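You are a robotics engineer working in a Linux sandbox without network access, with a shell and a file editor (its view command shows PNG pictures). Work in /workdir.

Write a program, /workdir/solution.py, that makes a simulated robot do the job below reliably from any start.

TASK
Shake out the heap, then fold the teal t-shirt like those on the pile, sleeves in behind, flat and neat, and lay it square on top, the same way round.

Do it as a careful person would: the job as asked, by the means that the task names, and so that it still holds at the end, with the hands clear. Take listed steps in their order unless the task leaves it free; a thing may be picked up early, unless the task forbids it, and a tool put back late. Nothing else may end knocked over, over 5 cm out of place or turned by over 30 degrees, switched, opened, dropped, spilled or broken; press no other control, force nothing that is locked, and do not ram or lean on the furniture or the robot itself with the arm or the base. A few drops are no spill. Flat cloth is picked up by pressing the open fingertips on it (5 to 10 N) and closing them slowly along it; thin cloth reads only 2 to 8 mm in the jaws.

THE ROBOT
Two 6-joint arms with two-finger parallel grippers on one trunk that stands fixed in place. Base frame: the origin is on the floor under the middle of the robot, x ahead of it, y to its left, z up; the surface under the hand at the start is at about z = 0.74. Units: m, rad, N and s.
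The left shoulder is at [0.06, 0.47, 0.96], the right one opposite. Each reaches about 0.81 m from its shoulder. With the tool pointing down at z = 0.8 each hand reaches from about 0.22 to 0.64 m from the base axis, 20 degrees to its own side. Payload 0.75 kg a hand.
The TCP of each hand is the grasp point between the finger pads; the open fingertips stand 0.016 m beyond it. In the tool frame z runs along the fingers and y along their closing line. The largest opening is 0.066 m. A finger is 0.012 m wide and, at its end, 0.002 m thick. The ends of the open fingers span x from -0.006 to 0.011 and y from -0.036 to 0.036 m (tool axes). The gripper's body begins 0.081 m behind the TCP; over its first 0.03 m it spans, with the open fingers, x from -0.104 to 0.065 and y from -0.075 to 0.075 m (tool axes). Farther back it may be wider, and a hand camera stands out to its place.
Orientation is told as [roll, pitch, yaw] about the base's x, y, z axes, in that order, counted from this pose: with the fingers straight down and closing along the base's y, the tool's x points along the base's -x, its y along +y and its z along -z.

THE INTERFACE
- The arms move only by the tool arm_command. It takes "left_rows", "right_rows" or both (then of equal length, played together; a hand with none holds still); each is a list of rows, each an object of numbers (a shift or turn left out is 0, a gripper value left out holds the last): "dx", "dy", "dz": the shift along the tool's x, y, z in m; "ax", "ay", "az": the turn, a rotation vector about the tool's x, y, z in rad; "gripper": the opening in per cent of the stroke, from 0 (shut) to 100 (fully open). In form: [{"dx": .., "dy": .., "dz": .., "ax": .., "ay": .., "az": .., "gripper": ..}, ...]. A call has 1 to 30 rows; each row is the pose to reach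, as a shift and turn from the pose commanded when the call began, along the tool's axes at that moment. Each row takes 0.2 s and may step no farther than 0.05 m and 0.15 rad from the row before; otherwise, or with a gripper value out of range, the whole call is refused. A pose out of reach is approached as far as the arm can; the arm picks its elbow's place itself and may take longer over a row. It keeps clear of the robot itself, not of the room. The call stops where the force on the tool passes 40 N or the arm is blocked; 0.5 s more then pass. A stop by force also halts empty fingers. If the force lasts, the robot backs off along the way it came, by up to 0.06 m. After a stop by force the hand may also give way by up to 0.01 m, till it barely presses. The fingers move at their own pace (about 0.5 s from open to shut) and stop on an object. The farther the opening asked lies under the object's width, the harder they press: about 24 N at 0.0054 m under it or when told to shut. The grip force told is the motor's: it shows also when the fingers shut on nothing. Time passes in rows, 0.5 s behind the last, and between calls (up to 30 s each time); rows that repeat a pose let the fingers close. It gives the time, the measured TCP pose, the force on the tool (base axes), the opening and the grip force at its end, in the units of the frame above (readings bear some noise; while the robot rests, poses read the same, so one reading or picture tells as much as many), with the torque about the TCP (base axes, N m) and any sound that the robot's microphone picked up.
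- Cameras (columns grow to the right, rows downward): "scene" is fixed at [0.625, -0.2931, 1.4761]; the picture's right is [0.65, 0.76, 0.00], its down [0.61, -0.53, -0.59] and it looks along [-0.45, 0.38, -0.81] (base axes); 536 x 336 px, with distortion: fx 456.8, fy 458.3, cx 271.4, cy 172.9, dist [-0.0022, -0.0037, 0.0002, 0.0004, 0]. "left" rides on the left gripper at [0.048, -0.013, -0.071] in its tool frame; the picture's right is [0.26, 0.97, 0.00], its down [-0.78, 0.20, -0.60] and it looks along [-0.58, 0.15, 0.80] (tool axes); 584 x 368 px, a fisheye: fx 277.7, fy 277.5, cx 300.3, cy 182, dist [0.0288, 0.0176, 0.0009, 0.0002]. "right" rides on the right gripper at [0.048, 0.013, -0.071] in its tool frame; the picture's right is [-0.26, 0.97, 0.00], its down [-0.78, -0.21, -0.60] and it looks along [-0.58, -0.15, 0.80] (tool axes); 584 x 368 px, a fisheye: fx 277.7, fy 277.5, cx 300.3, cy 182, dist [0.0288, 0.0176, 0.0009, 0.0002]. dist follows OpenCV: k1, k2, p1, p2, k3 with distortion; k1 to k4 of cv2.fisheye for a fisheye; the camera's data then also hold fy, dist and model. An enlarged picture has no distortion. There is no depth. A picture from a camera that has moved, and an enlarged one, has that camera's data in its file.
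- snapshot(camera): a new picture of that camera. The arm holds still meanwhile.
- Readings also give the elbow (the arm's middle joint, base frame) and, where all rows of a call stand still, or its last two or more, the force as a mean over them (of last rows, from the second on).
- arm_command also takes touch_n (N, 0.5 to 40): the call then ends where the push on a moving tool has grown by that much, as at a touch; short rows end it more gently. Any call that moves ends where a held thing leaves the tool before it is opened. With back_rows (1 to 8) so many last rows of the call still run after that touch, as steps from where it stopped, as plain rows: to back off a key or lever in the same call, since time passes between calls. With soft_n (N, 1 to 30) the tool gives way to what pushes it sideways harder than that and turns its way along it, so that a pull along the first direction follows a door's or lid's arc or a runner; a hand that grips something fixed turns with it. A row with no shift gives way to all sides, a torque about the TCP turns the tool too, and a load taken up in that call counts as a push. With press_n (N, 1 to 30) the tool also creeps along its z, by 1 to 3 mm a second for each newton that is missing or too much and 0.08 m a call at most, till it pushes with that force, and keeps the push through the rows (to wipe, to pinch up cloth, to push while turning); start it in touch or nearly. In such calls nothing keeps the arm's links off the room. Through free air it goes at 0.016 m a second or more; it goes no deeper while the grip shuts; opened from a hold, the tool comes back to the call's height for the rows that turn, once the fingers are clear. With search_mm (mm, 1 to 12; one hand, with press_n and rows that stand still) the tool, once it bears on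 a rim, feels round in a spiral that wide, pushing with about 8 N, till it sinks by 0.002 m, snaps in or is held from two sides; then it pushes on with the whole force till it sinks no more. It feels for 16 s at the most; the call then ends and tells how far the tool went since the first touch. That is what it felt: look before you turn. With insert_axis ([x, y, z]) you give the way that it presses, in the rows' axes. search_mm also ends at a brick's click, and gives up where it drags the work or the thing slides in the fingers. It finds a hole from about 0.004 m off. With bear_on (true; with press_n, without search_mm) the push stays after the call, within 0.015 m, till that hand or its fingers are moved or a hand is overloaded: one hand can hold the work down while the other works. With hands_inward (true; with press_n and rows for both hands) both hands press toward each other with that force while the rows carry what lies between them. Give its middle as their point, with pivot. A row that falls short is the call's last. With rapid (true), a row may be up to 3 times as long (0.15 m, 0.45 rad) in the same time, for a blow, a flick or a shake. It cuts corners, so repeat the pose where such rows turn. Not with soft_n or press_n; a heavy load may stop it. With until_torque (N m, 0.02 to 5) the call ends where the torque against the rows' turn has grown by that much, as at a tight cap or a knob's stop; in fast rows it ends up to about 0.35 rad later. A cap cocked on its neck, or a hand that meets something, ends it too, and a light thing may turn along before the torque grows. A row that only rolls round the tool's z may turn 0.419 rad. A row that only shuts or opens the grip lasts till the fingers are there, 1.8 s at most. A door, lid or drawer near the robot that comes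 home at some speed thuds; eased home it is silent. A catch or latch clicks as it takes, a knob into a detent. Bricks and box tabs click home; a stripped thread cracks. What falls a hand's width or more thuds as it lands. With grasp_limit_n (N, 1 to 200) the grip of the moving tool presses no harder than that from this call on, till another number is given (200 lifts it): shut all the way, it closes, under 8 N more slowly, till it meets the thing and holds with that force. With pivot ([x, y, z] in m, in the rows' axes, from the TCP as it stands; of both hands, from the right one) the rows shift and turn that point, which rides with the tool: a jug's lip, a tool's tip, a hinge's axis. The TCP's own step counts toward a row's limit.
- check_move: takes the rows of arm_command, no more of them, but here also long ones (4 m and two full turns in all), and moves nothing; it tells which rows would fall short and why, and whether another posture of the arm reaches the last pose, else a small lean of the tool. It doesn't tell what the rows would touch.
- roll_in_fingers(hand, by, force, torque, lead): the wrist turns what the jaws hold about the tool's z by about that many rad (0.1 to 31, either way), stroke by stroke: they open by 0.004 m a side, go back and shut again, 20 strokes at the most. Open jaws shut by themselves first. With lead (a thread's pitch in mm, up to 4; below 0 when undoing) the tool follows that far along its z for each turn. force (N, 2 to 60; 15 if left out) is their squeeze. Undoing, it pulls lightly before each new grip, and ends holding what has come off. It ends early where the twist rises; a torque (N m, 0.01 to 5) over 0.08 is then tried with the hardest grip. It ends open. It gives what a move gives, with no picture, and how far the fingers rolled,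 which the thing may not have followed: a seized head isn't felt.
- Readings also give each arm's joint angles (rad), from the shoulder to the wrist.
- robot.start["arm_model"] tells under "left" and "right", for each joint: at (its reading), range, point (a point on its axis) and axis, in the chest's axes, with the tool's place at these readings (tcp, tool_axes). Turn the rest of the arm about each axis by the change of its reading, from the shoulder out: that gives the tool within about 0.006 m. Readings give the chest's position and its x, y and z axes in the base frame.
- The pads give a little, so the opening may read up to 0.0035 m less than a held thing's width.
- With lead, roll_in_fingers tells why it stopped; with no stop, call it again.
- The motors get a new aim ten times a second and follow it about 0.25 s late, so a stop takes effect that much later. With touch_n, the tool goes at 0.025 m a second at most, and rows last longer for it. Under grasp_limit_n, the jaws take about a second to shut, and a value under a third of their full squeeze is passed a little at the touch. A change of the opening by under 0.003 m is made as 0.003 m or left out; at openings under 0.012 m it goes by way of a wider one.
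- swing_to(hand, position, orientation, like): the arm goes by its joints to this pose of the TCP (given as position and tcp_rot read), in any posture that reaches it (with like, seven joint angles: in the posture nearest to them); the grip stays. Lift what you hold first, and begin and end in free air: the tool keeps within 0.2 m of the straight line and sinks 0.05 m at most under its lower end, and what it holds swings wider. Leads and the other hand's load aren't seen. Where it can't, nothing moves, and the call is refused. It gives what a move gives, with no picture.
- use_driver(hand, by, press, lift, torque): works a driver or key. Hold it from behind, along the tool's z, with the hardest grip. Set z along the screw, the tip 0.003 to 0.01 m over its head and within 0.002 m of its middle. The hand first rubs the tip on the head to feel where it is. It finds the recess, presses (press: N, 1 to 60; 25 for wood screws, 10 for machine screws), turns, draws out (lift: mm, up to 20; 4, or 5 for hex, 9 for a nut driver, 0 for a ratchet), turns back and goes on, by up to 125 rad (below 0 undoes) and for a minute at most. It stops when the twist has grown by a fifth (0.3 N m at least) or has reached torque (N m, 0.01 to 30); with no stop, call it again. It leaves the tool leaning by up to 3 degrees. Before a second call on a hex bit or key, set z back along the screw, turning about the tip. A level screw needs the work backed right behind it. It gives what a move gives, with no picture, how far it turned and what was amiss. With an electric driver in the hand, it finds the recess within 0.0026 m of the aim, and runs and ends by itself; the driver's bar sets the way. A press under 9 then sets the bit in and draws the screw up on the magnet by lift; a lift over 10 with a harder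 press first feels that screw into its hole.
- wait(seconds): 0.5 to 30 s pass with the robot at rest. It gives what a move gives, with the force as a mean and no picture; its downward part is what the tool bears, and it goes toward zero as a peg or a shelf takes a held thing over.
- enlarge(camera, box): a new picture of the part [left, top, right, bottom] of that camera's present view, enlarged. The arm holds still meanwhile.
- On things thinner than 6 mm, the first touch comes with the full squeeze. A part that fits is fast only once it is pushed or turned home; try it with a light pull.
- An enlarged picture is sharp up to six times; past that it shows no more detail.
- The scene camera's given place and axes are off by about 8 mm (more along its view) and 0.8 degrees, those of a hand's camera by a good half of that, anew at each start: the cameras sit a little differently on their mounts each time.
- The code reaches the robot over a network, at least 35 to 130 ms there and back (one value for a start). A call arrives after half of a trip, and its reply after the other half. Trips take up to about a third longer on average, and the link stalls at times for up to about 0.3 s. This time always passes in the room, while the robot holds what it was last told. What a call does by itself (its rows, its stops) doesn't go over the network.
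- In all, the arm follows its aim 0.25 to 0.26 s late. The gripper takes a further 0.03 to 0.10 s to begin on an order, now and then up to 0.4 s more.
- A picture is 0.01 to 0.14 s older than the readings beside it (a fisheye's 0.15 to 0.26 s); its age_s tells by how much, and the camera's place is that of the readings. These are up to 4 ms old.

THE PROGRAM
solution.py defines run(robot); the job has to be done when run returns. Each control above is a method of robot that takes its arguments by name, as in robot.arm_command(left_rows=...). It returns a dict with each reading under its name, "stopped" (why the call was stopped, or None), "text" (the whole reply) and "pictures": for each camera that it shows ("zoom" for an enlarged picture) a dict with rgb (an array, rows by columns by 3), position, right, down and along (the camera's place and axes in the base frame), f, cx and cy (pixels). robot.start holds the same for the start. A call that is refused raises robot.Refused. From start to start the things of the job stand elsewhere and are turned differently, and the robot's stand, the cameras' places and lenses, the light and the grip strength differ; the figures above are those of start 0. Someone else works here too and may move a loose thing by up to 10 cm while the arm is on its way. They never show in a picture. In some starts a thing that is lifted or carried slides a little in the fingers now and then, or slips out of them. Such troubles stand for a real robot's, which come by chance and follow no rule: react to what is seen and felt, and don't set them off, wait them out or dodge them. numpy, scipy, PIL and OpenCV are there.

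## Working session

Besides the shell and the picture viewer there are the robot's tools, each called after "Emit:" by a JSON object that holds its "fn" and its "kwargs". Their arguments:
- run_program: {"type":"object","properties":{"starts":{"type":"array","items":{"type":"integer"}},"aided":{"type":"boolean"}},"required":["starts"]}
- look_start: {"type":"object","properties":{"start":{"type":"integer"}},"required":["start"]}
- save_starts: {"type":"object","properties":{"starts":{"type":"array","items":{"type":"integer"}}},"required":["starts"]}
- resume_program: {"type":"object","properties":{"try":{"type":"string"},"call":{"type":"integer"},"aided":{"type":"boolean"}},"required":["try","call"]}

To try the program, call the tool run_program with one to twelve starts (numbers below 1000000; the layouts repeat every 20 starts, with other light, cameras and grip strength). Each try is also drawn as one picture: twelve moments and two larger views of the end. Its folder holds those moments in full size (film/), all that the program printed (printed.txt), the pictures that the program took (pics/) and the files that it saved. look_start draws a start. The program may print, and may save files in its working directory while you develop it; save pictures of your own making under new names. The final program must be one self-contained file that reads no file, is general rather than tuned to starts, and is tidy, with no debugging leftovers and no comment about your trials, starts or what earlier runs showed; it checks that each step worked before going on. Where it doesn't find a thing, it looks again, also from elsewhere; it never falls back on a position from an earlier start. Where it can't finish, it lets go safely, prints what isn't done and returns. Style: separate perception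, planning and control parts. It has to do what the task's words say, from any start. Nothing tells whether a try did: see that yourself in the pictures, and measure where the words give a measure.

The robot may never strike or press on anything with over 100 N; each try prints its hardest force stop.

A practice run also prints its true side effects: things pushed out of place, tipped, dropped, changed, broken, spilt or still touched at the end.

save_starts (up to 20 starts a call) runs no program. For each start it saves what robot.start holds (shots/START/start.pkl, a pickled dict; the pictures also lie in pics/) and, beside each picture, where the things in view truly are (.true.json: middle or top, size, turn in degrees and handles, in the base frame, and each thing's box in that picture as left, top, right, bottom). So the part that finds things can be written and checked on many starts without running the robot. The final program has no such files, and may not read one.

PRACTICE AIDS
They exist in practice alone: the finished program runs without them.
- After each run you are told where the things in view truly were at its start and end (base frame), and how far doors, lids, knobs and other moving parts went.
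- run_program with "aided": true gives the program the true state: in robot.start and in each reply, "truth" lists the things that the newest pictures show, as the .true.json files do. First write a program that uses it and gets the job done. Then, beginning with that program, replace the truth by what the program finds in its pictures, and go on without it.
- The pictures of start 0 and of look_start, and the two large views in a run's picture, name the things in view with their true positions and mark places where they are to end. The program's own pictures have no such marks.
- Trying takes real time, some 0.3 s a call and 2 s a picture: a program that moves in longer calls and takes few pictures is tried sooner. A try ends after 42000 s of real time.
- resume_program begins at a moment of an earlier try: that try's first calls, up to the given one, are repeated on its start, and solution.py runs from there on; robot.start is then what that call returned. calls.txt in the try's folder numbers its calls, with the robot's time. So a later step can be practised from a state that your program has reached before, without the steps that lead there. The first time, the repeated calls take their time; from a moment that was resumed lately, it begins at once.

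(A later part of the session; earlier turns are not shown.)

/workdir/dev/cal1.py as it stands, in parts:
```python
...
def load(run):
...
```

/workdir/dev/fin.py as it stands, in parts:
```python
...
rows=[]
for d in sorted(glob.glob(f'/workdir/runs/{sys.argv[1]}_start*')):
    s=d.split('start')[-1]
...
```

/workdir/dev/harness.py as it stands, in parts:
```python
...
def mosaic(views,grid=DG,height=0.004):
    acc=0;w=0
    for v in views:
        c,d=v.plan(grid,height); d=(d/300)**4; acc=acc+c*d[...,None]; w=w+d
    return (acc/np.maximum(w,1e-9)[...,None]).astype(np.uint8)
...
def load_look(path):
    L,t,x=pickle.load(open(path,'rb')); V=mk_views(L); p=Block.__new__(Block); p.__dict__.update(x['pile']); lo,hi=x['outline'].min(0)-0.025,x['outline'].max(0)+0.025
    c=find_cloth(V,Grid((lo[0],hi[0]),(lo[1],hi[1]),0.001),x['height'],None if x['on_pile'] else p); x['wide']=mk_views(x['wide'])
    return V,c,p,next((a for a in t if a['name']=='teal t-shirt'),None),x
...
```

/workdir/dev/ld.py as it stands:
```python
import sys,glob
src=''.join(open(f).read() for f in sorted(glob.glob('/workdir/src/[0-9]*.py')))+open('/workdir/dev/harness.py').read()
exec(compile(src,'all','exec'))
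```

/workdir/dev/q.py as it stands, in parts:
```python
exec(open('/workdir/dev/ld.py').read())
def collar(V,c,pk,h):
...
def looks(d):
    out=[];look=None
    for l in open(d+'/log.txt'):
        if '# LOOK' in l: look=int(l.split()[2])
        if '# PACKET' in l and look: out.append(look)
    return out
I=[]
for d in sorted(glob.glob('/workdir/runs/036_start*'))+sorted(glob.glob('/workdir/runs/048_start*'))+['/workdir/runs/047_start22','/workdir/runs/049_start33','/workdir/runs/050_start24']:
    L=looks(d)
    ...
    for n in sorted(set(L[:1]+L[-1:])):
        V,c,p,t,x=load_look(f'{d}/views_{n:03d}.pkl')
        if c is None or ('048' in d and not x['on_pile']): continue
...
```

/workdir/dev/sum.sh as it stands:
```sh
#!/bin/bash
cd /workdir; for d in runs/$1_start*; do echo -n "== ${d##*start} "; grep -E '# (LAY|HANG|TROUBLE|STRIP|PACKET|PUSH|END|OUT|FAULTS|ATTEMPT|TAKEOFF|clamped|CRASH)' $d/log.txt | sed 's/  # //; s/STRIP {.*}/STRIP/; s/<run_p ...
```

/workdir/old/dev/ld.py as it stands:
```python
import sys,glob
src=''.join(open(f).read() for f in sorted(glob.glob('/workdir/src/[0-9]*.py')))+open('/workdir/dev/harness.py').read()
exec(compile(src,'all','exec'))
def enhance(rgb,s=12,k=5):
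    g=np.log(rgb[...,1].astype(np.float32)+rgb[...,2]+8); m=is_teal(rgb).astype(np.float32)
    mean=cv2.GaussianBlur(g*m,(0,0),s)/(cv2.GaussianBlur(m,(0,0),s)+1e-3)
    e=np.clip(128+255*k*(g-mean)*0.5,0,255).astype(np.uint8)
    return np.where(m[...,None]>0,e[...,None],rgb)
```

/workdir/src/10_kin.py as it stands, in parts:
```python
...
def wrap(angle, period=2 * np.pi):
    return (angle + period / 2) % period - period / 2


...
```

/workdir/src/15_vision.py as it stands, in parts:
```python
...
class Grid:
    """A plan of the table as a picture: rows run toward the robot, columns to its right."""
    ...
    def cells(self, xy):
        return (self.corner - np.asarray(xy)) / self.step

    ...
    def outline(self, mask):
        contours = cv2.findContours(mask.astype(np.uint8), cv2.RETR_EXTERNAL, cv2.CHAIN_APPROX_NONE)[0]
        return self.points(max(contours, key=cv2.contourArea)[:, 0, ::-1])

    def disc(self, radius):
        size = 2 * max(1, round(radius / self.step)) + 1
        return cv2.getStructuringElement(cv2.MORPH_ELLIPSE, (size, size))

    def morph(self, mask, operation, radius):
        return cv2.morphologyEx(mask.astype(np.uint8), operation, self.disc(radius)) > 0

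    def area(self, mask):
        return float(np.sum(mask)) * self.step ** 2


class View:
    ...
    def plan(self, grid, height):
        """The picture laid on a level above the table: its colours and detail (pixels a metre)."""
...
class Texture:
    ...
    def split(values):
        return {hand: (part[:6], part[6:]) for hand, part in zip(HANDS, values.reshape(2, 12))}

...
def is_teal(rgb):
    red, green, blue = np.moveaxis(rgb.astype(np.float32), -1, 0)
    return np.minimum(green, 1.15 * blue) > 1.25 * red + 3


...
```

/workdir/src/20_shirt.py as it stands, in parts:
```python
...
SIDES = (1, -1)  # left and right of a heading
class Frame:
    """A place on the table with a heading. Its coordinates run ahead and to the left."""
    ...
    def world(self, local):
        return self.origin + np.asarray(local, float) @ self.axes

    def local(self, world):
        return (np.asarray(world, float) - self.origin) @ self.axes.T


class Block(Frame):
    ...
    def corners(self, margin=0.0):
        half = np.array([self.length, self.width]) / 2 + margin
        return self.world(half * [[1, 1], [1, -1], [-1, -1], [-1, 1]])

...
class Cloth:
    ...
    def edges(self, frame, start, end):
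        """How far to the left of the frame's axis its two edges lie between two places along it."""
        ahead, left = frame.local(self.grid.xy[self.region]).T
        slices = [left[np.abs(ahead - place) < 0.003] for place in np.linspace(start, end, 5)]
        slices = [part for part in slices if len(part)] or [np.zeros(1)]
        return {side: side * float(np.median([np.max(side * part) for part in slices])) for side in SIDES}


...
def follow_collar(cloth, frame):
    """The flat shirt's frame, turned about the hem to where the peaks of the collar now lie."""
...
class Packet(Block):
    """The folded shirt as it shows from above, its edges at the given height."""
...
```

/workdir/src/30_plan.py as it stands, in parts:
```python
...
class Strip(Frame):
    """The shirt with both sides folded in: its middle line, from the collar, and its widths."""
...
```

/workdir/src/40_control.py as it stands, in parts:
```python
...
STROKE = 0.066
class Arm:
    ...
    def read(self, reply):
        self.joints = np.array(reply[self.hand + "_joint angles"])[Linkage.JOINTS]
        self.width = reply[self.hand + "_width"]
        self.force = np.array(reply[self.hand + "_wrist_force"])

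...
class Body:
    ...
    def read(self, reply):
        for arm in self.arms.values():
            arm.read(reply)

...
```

View /workdir/m.png

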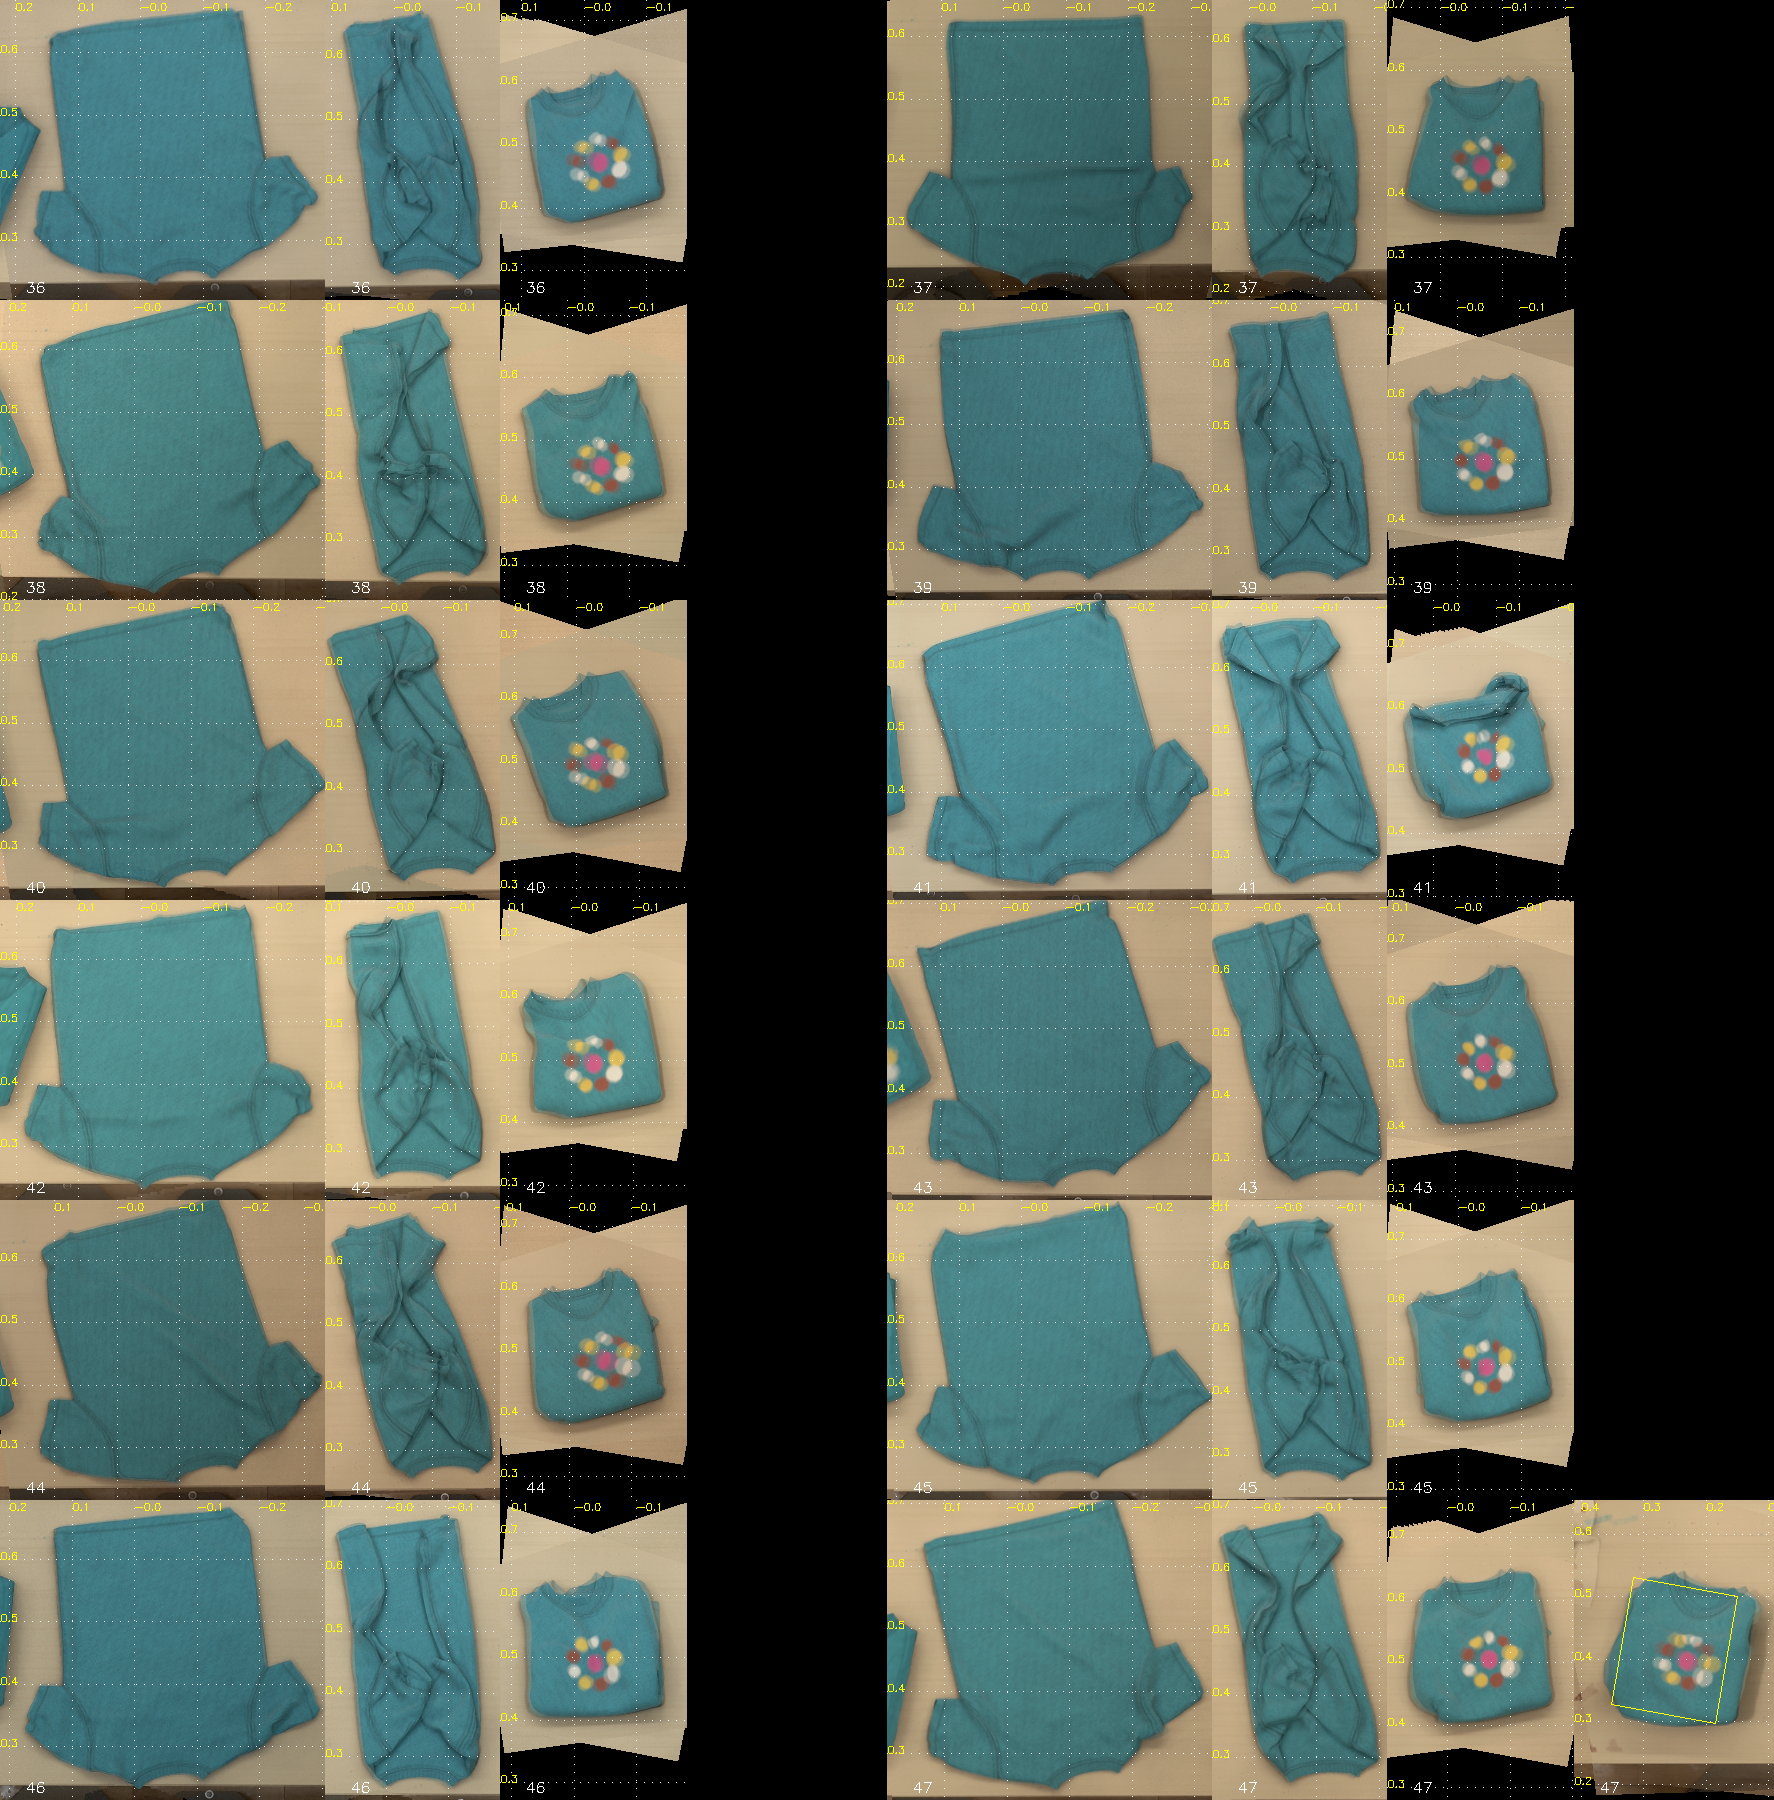

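```bash
cd /workdir; cat > dev/pk.py <<'E'
exec(open('/workdir/dev/ld.py').read())
I=[]
for d in sorted(glob.glob(f'/workdir/runs/{sys.argv[1]}_start*')):
    s=d.split('start')[-1]; picks={}
    for l in open(d+'/log.txt'):
        if '# LOOK' in l: look=int(l.split()[2])
        if '# STRIP' in l: picks={'strip':look}
        if '# PACKET' in l: picks.setdefault('packet',look)
    if 'packet' not in picks: continue
    V,c,p,t,x=load_look(f"{d}/views_{picks['strip']:03d}.pkl"); k=pickle.load(open(f"{d}/state_{picks['strip']}.pkl",'rb'))['keep']; st=Strip(c,Frame(*k['flat']))
    E=[c.edges(st,a-0.005,a+0.005) for a in np.arange(-0.04,-0.41,-0.04)]
    print(s,'strip',[round(1000*(e[1]-e[-1])) for e in E],'mid',[round(500*(e[1]+e[-1])) for e in E],'neck',st.local(t['neck'][:2]))
    V,c,p,t,x=load_look(f"{d}/views_{picks['packet']:03d}.pkl"); pk=Packet(V,c,-st.axes[0],0.02)
    E=[c.edges(pk,a-0.005,a+0.005) for a in np.arange(0.08,-0.1,-0.028)]
    print('    packet',[round(1000*(e[1]-e[-1])) for e in E],'turn',round(np.degrees(wrap(pk.angle-st.angle-np.pi))),'true',np.round(1000*pk.local(np.array(t['corners'])[:,:2])).astype(int).tolist(),'neck',pk.local(t['neck'][:2]),t['size'],t['top_z'])
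    G=Grid((-0.14,0.14),(-0.13,0.13),0.0007); G2=Grid((-0.14,0.14),(-0.13,0.13),0.0007); G2.xy=pk.world(G.xy)
    im=mosaic(V,G2,0.02); im=(255*(im/255.)**0.75).astype(np.uint8); im=np.ascontiguousarray(im[...,::-1])
    for L,col in ((pk.local(pk.corners()),(0,255,255)),(np.array([[1,1],[1,-1],[-1,-1],[-1,1]])*[0.1145,0.0945],(0,0,255))): cv2.polylines(im,[np.round(G.cells(L)[:,::-1]).astype(np.int32)],True,col,1)
    for q in t['corners']+[t['neck']]: cv2.circle(im,tuple(int(v) for v in G.cells(pk.local(q[:2]))[::-1]),3,(255,255,255),-1)
    cv2.putText(im,s,(5,20),0,0.7,(0,0,0)); I.append(im)
while len(I)%4: I.append(I[0]*0)
cv2.imwrite('/workdir/m.png',np.vstack([np.hstack(I[i:i+4]) for i in range(0,len(I),4)]))
print(t)
E
python3 dev/pk.py 051
```

```text
36 strip [154, 166, 171, 172, 168, 162, 151, 141, 136, 131] mid [-1, -3, 2, 4, 4, 2, 1, 1, -2, -5] neck [-0.021 -0.007]Traceback (most recent call last):
  File "/workdir/dev/pk.py", line 15, in <module>
    print('    packet',[round(1000*(e[1]-e[-1])) for e in E],'turn',round(np.degrees(wrap(pk.angle-st.angle-np.pi))),'true',np.round(1000*pk.local(np.array(t['corners'])[:,:2])).astype(int).tolist(),'neck',pk.local(t['neck'][:2]),t['size'],t['top_z'])
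                                                                                                                                                                                                                                      ~^^^^^^^^
KeyError: 'size'
```

View /workdir/m.png

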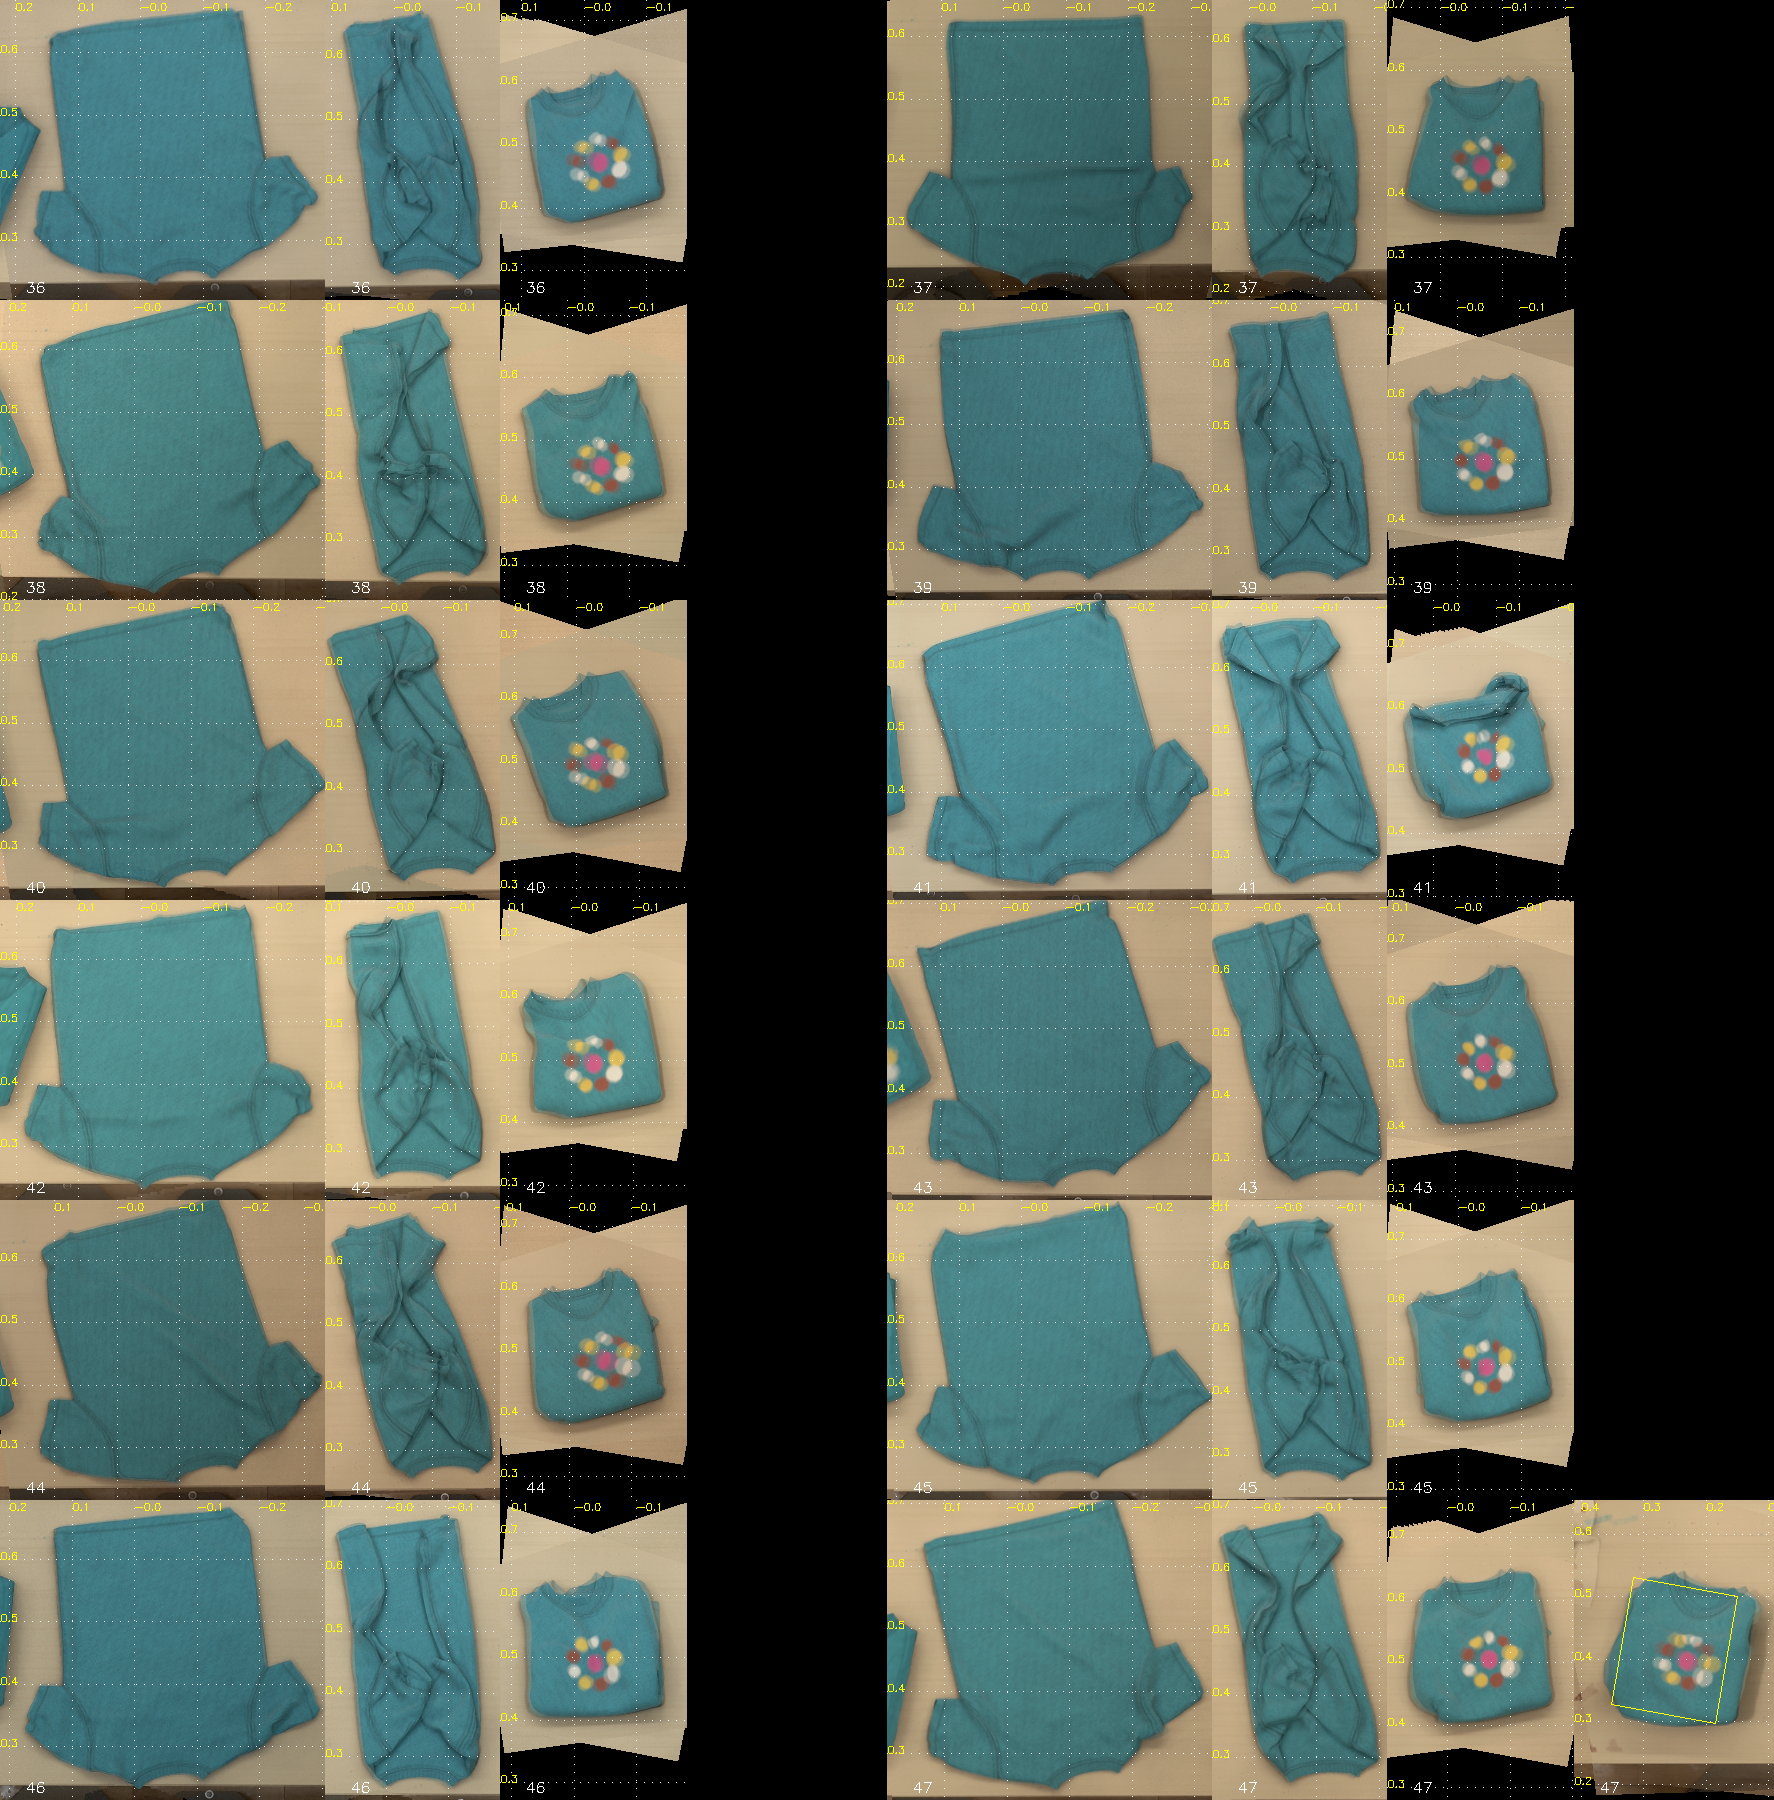

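```bash
cd /workdir; sed -i "s/,t\['size'\]//" dev/pk.py; python3 dev/pk.py 051; sed -i '/^print(t)/d' dev/pk.py
```

```text
36 strip [154, 166, 171, 172, 168, 162, 151, 141, 136, 131] mid [-1, -3, 2, 4, 4, 2, 1, 1, -2, -5] neck [-0.021 -0.007]
    packet [161, 167, 178, 186, 187, 187, 181] turn 4 true [[-87, 89], [-105, -86], [108, -70], [102, 74]] neck [0.105 0.001] 0.784
37 strip [163, 169, 176, 176, 174, 174, 156, 152, 151, 154] mid [0, 0, 0, 1, 1, 0, 2, 1, -1, -1] neck [-0.02  -0.013]
    packet [168, 178, 186, 197, 206, 212, 196] turn -1 true [[-75, 114], [-103, -99], [104, -91], [102, 75]] neck [0.106 0.004] 0.776
38 strip [169, 174, 173, 173, 168, 159, 154, 153, 158, 157] mid [1, 3, 1, -2, -4, -1, -1, -2, 1, 1] neck [-0.015 -0.003]
    packet [178, 174, 184, 189, 192, 191, 181] turn 4 true [[-89, 94], [-97, -87], [105, -80], [91, 96]] neck [ 0.097 -0.001] 0.782
39 strip [176, 180, 183, 183, 181, 175, 175, 164, 156, 155] mid [-3, -1, 0, 1, 1, 0, -3, -2, -2, -2] neck [-0.018 -0.024]
    packet [184, 185, 194, 198, 202, 203, 200] turn -3 true [[-87, 104], [-102, -99], [111, -76], [92, 100]] neck [0.102 0.028] 0.776
40 strip [170, 175, 173, 169, 161, 155, 150, 142, 155, 144] mid [-3, 0, -1, -1, 0, -1, -2, -5, 0, -6] neck [-0.015 -0.015]
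    packet [182, 189, 193, 197, 197, 189, 180] turn 3 true [[-108, 75], [-114, -88], [102, -90], [95, 99]] neck [0.104 0.015] 0.786
41 strip [175, 185, 181, 175, 170, 163, 155, 150, 178, 167] mid [4, 2, 0, -1, -1, -3, -7, -11, 5, -1] neck [-0.003 -0.   ]
    packet [189, 189, 200, 203, 200, 187, 176] turn 4 true [[-98, 82], [-100, -93], [74, -88], [78, 86]] neck [ 0.035 -0.003] 0.8
42 strip [171, 178, 174, 171, 164, 157, 153, 151, 149, 143] mid [-2, 0, -3, -4, -1, 0, 0, 0, -1, 0] neck [-0.008 -0.029]
    packet [183, 180, 180, 187, 195, 200, 188] turn 2 true [[-93, 109], [-108, -89], [98, -82], [94, 83]] neck [0.082 0.036] 0.784
43 strip [165, 182, 175, 174, 173, 168, 159, 159, 156, 156] mid [-1, -1, 3, 3, 3, 1, 3, -1, -2, -3] neck [-0.019 -0.016]
    packet [184, 184, 196, 201, 204, 203, 187] turn -1 true [[-98, 94], [-103, -93], [109, -84], [109, 88]] neck [ 0.117 -0.008] 0.785
44 strip [159, 169, 171, 168, 166, 159, 147, 139, 162, 136] mid [3, 1, -1, -2, -3, -3, -5, -8, 8, -6] neck [-0.016 -0.   ]
    packet [169, 174, 188, 189, 194, 195, 192] turn -2 true [[-98, 93], [-107, -92], [86, -90], [92, 77]] neck [ 0.099 -0.006] 0.783
45 strip [170, 173, 177, 181, 179, 174, 170, 164, 159, 155] mid [-2, 0, 1, 1, 2, 2, 1, 0, -1, 1] neck [-0.022 -0.018]
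    packet [177, 184, 194, 199, 198, 198, 197] turn 0 true [[-86, 101], [-97, -91], [114, -76], [93, 99]] neck [0.11  0.018] 0.789
46 strip [174, 188, 189, 190, 192, 189, 187, 185, 184, 186] mid [-2, -2, -1, 1, 2, 4, 3, 1, -2, -3] neck [-0.013 -0.014]
    packet [190, 192, 196, 204, 208, 210, 207] turn -1 true [[-101, 103], [-109, -91], [94, -82], [92, 108]] neck [0.1   0.026] 0.787
47 strip [163, 185, 182, 178, 172, 165, 159, 159, 173, 166] mid [8, 1, 0, -1, -2, -3, -4, -5, 3, -1] neck [-0.018 -0.001]
    packet [178, 189, 202, 209, 211, 210, 192] turn -2 true [[-101, 79], [-97, -99], [104, -104], [108, 69]] neck [ 0.118 -0.014] 0.786
{'name': 'teal t-shirt', 'centre': [0.516, -0.054, 0.754], 'corners': [[0.411, 0.014, 0.759], [0.443, -0.162, 0.757], [0.642, -0.135, 0.751], [0.619, 0.037, 0.76]], 'top_z': 0.786, 'own_corners': [[0.557, 0.021, 0.752], [0.565, -0.153, 0.746], [0.538, -0.07, 0.752], [0.495, -0.024, 0.749]], 'lies_open': 0.32, 'neck': [0.642, -0.044, 0.742]}
```

View /workdir/m.png

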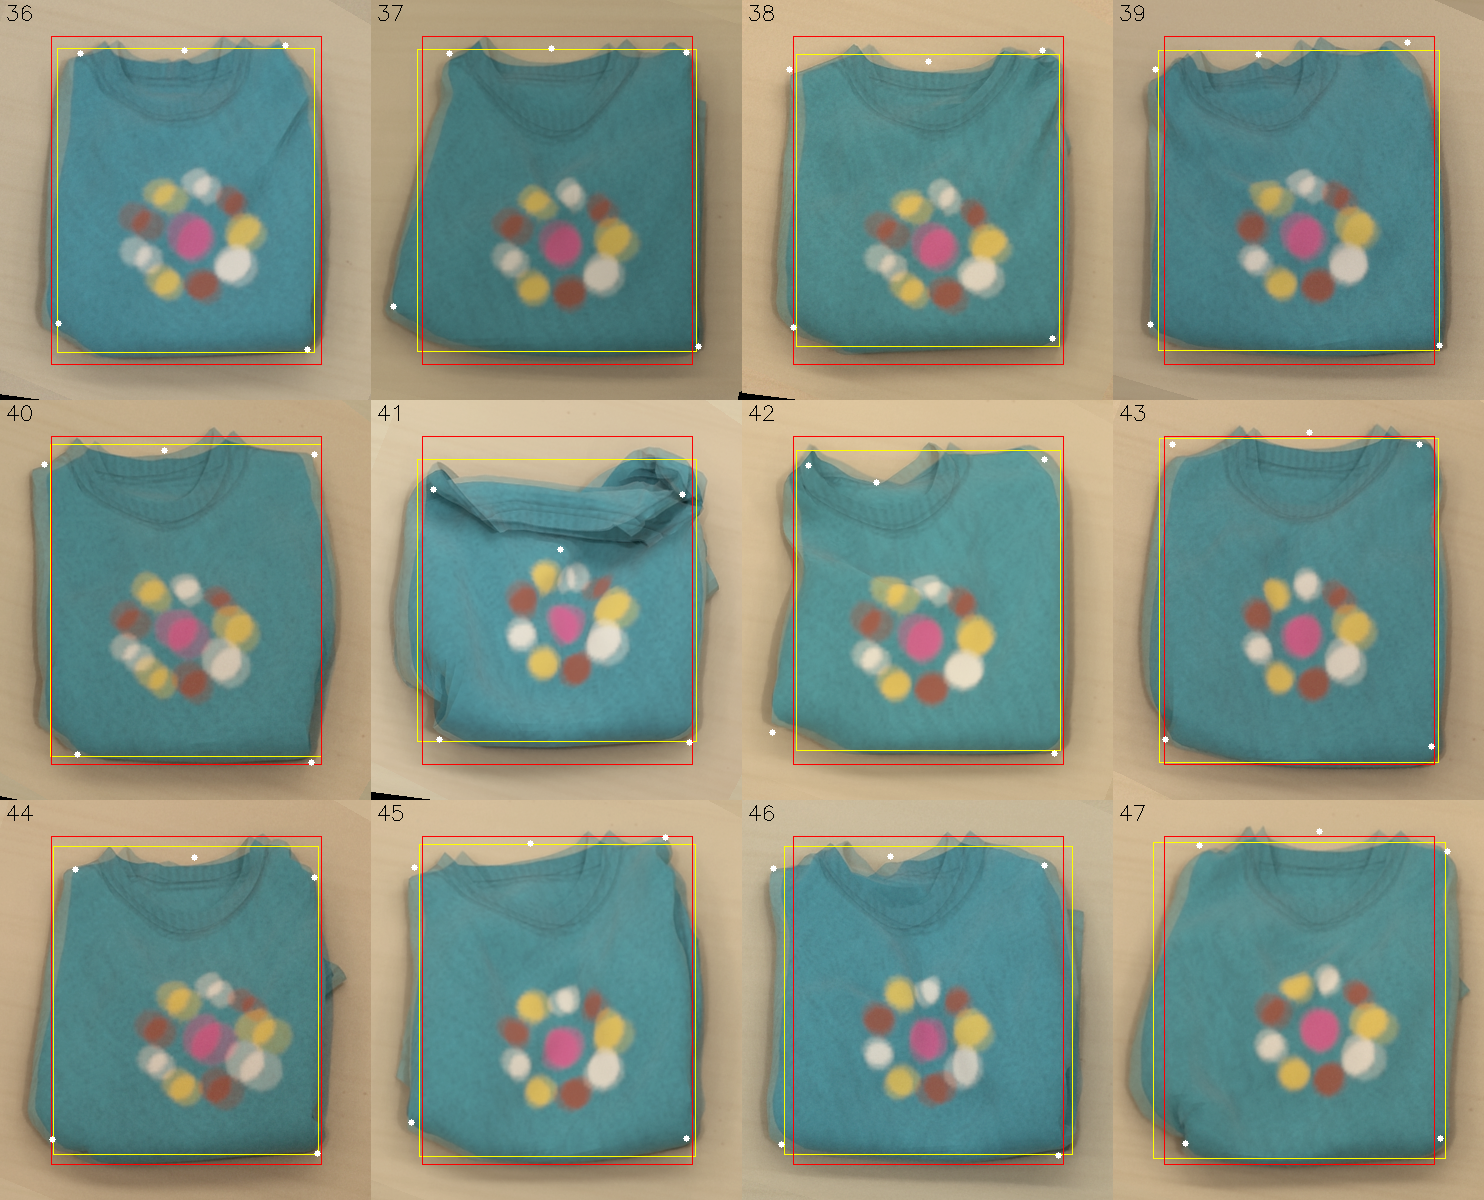

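```bash
cd /workdir; cat > dev/sides.py <<'E'
exec(open('/workdir/dev/ld.py').read())
import re
def peaks(c,f):
    a,l=f.local(c.outline).T; best=None
    P=[c.outline[np.argmax(np.where((l*s>0.015)&(l*s<0.09),a,-1))] for s in SIDES]; return np.mean(P,0)
for d in sorted(sum([glob.glob(f'/workdir/runs/{r}_start*') for r in sys.argv[1:]],[])):
    s=d.split('start')[-1]; looks=[]; strokes=[]; done=False
    for l in open(d+'/log.txt'):
        if '# LOOK' in l: looks.append(int(l.split()[2]))
        if '# STROKE' in l: strokes.append(eval(l.split('STROKE ')[1].replace(') (','),(')))
        if '# STRIP' in l: done=True; break
    if not done: continue
    F=Frame(*pickle.load(open(f"{d}/state_{looks[-1]}.pkl",'rb'))['keep']['flat']); L=[load_look(f'{d}/views_{n:03d}.pkl') for n in looks[-4:]]
    f=follow_collar(L[1][1],F); mm=lambda v:np.round(1000*np.array(v)).astype(int).tolist()
    c=L[-1][1]
    print(s,'frame',mm(F.local(f.origin)[1]),'peaks',mm([f.local(peaks(x[1],f))[1] for x in L]),'true',mm([f.local(x[3]['neck'][:2])[1] for x in L]),'cuffs',[mm(f.local(k[1])) for k in strokes[-2:]],
      'R',[mm(c.edges(f,a-.005,a+.005)[1]) for a in (-.05,-.1,-.15,-.2,-.3,-.39)],'L',[-mm(c.edges(f,a-.005,a+.005)[-1]) for a in (-.05,-.1,-.15,-.2,-.3,-.39)],'ang',round(np.degrees(wrap(f.angle-np.pi))))
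E
python3 dev/sides.py 048 051 | tr -d ','
```

```text
24 frame 0 peaks [1 4 7 3] true [1 5 8 5] cuffs [[-161 212] [-176 -187]] R [95 98 101 100 94 82] L [72 79 78 74 78 77] ang 15
25 frame 0 peaks [0 -12 -11 -13] true [3 -11 -10 -11] cuffs [[-150 186] [-177 -184]] R [75 86 92 93 85 71] L [87 92 98 98 85 82] ang 10
26 frame 0 peaks [-1 -8 -5 -7] true [-3 -10 -7 -9] cuffs [[-144 206] [-173 -199]] R [86 94 102 106 100 83] L [79 79 80 77 81 79] ang 8
27 frame 0 peaks [5 8 8 6] true [5 7 7 5] cuffs [[-168 189] [-174 -191]] R [102 106 111 115 100 77] L [74 79 77 81 73 68] ang 11
28 frame 0 peaks [1 15 19 19] true [1 12 16 15] cuffs [[-177 217] [-155 -187]] R [87 95 99 104 104 81] L [85 89 93 95 93 93] ang 2
29 frame -1 peaks [4 0 -1 -3] true [0 -4 -4 -8] cuffs [[-104 172] [-142 -192]] R [87 95 100 102 90 78] L [76 74 80 85 76 63] ang 15
30 frame 0 peaks [2 -1 0 -6] true [3 1 1 -4] cuffs [[-156 192] [-168 -203]] R [85 89 91 94 91 80] L [75 78 79 81 79 78] ang 16
31 frame -5 peaks [8 0 0 -3] true [9 1 1 -1] cuffs [[-130 201] [-151 -190]] R [91 97 99 96 82 68] L [84 90 91 90 75 80] ang 10
32 frame 0 peaks [-2 -10 -11 -10] true [-7 -13 -14 -15] cuffs [[-148 191] [-177 -197]] R [92 97 102 101 91 82] L [81 83 88 84 80 68] ang 5
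33 frame -2 peaks [7 0 6 5] true [4 -3 2 1] cuffs [[-124 209] [-140 -197]] R [94 98 102 102 97 81] L [84 91 91 91 90 76] ang 6
35 frame 0 peaks [12 15 16 14] true [10 14 16 14] cuffs [[-175 195] [-168 -194]] R [90 102 105 117 91 71] L [60 86 90 90 82 74] ang 10
36 frame 0 peaks [4 -6 -6 -7] true [7 -4 -4 -6] cuffs [[-159 189] [-153 -181]] R [77 80 86 86 70 55] L [77 87 85 85 79 78] ang 8
37 frame 0 peaks [-1 14 -7 -10] true [-1 -9 -8 -12] cuffs [[-119 164] [-171 -185]] R [82 87 91 91 83 81] L [77 83 85 84 73 74] ang 2
38 frame -13 peaks [7 0 -1 0] true [5 -2 -2 -2] cuffs [[-155 180] [-161 -168]] R [89 90 89 85 82 88] L [81 81 85 83 72 70] ang 11
39 frame 0 peaks [-12 -12 -10 -13] true [-13 -14 -14 -15] cuffs [[-155 181] [-176 -207]] R [93 96 98 98 86 76] L [82 84 86 85 88 79] ang 7
40 frame 0 peaks [5 16 16 -8] true [5 -4 -4 -4] cuffs [[-166 186] [-172 -184]] R [91 95 89 84 71 70] L [78 80 83 80 77 85] ang 13
41 frame -5 peaks [-2 0 -1 -2] true [-3 0 0 -1] cuffs [[-142 185] [-162 -182]] R [94 96 93 92 80 102] L [85 88 82 77 72 66] ang 15
42 frame 0 peaks [-3 11 -14 -16] true [-6 -16 -17 -19] cuffs [[-151 177] [-177 -192]] R [91 96 89 87 80 74] L [78 82 84 81 74 74] ang 7
43 frame -10 peaks [7 0 0 -1] true [2 -4 -4 -5] cuffs [[-142 188] [-161 -187]] R [95 99 98 94 81 73] L [81 78 77 79 79 83] ang 14
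44 frame 3 peaks [9 19 17 -5] true [11 1 0 -5] cuffs [[-144 171] [-152 -186]] R [81 83 79 76 60 58] L [86 89 89 87 80 76] ang 15
45 frame 0 peaks [-3 10 -14 -14] true [-2 -15 -15 -15] cuffs [[-158 188] [-178 -180]] R [85 88 91 92 85 75] L [79 85 87 89 85 84] ang 9
46 frame -6 peaks [2 0 0 -1] true [2 -2 -3 -3] cuffs [[-134 190] [-143 -182]] R [96 99 100 102 95 86] L [87 88 89 90 91 100] ang 4
47 frame -4 peaks [10 0 -2 -2] true [9 0 -1 -2] cuffs [[-142 167] [-159 -185]] R [93 94 92 89 85 95] L [83 91 87 83 75 70] ang 13
```

```bash
cd /workdir; cat > /tmp/r.py <<'E'
exec(open('/workdir/dev/ld.py').read())
def creases(V,c,h):
    out=[]
    for v in V:
        col,det=v.plan(c.grid,h); valid=(c.depth>0.014)&c.grid.morph(is_teal(col)&(det>0),cv2.MORPH_ERODE,0.006)
        sh=cv2.GaussianBlur(np.log(col[...,1:].sum(-1,dtype=np.float32)+8),(0,0),1.5)
        dark=cv2.morphologyEx(np.where(c.grid.morph(is_teal(col),cv2.MORPH_ERODE,0.004),sh,0).astype(np.float32),cv2.MORPH_BLACKHAT,c.grid.disc(0.008))
        out.append([round(1e4*c.grid.area(valid&(dark>t)),1) for t in (0.15,0.25)])
    return out
def looks(d):
    out=[];look=None
    for l in open(d+'/log.txt'):
        if '# LOOK' in l: look=int(l.split()[2])
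        if '# PACKET' in l and look: out.append(look)
    return out
I=[]
for d in sorted(glob.glob('/workdir/runs/036_start*'))+sorted(glob.glob('/workdir/runs/048_start*'))+['/workdir/runs/047_start22','/workdir/runs/049_start33','/workdir/runs/050_start24']+sorted(glob.glob('/workdir/runs/051_start*')):
    L=looks(d)
    for n in L[-1:]:
        V,c,p,t,x=load_look(f'{d}/views_{n:03d}.pkl')
        if c is None or ('048' in d and not x['on_pile']): continue
        pk=Packet(V,c,p.axes[0],x['height']); cr=np.mean(creases(V,c,x['height']),0); pd=pk.length/2-pk.local(c.printed.mean(0))[0] if len(c.printed) else 0
        G=Grid((-0.14,0.14),(-0.13,0.13),0.0012); G.xy=pk.world(G.xy); im=np.ascontiguousarray((255*(V[0].plan(G,x['height'])[0]/255.)**0.75).astype(np.uint8)[...,::-1])
        cv2.putText(im,f'{d[-11:-8]}/{d[-2:]} c{pk.collar:.2f} p{pd:.3f}',(2,12),0,0.45,(0,0,255)); cv2.putText(im,f'{cr[0]:.1f} {cr[1]:.1f} f{pk.fill:.2f}',(2,228),0,0.5,(0,0,255)); I.append(im)
while len(I)%8: I.append(I[0]*0)
cv2.imwrite('/workdir/m.png',np.vstack([np.hstack(I[i:i+8]) for i in range(0,len(I),8)]))
E
python3 /tmp/r.py
```

```text
(no output)
```

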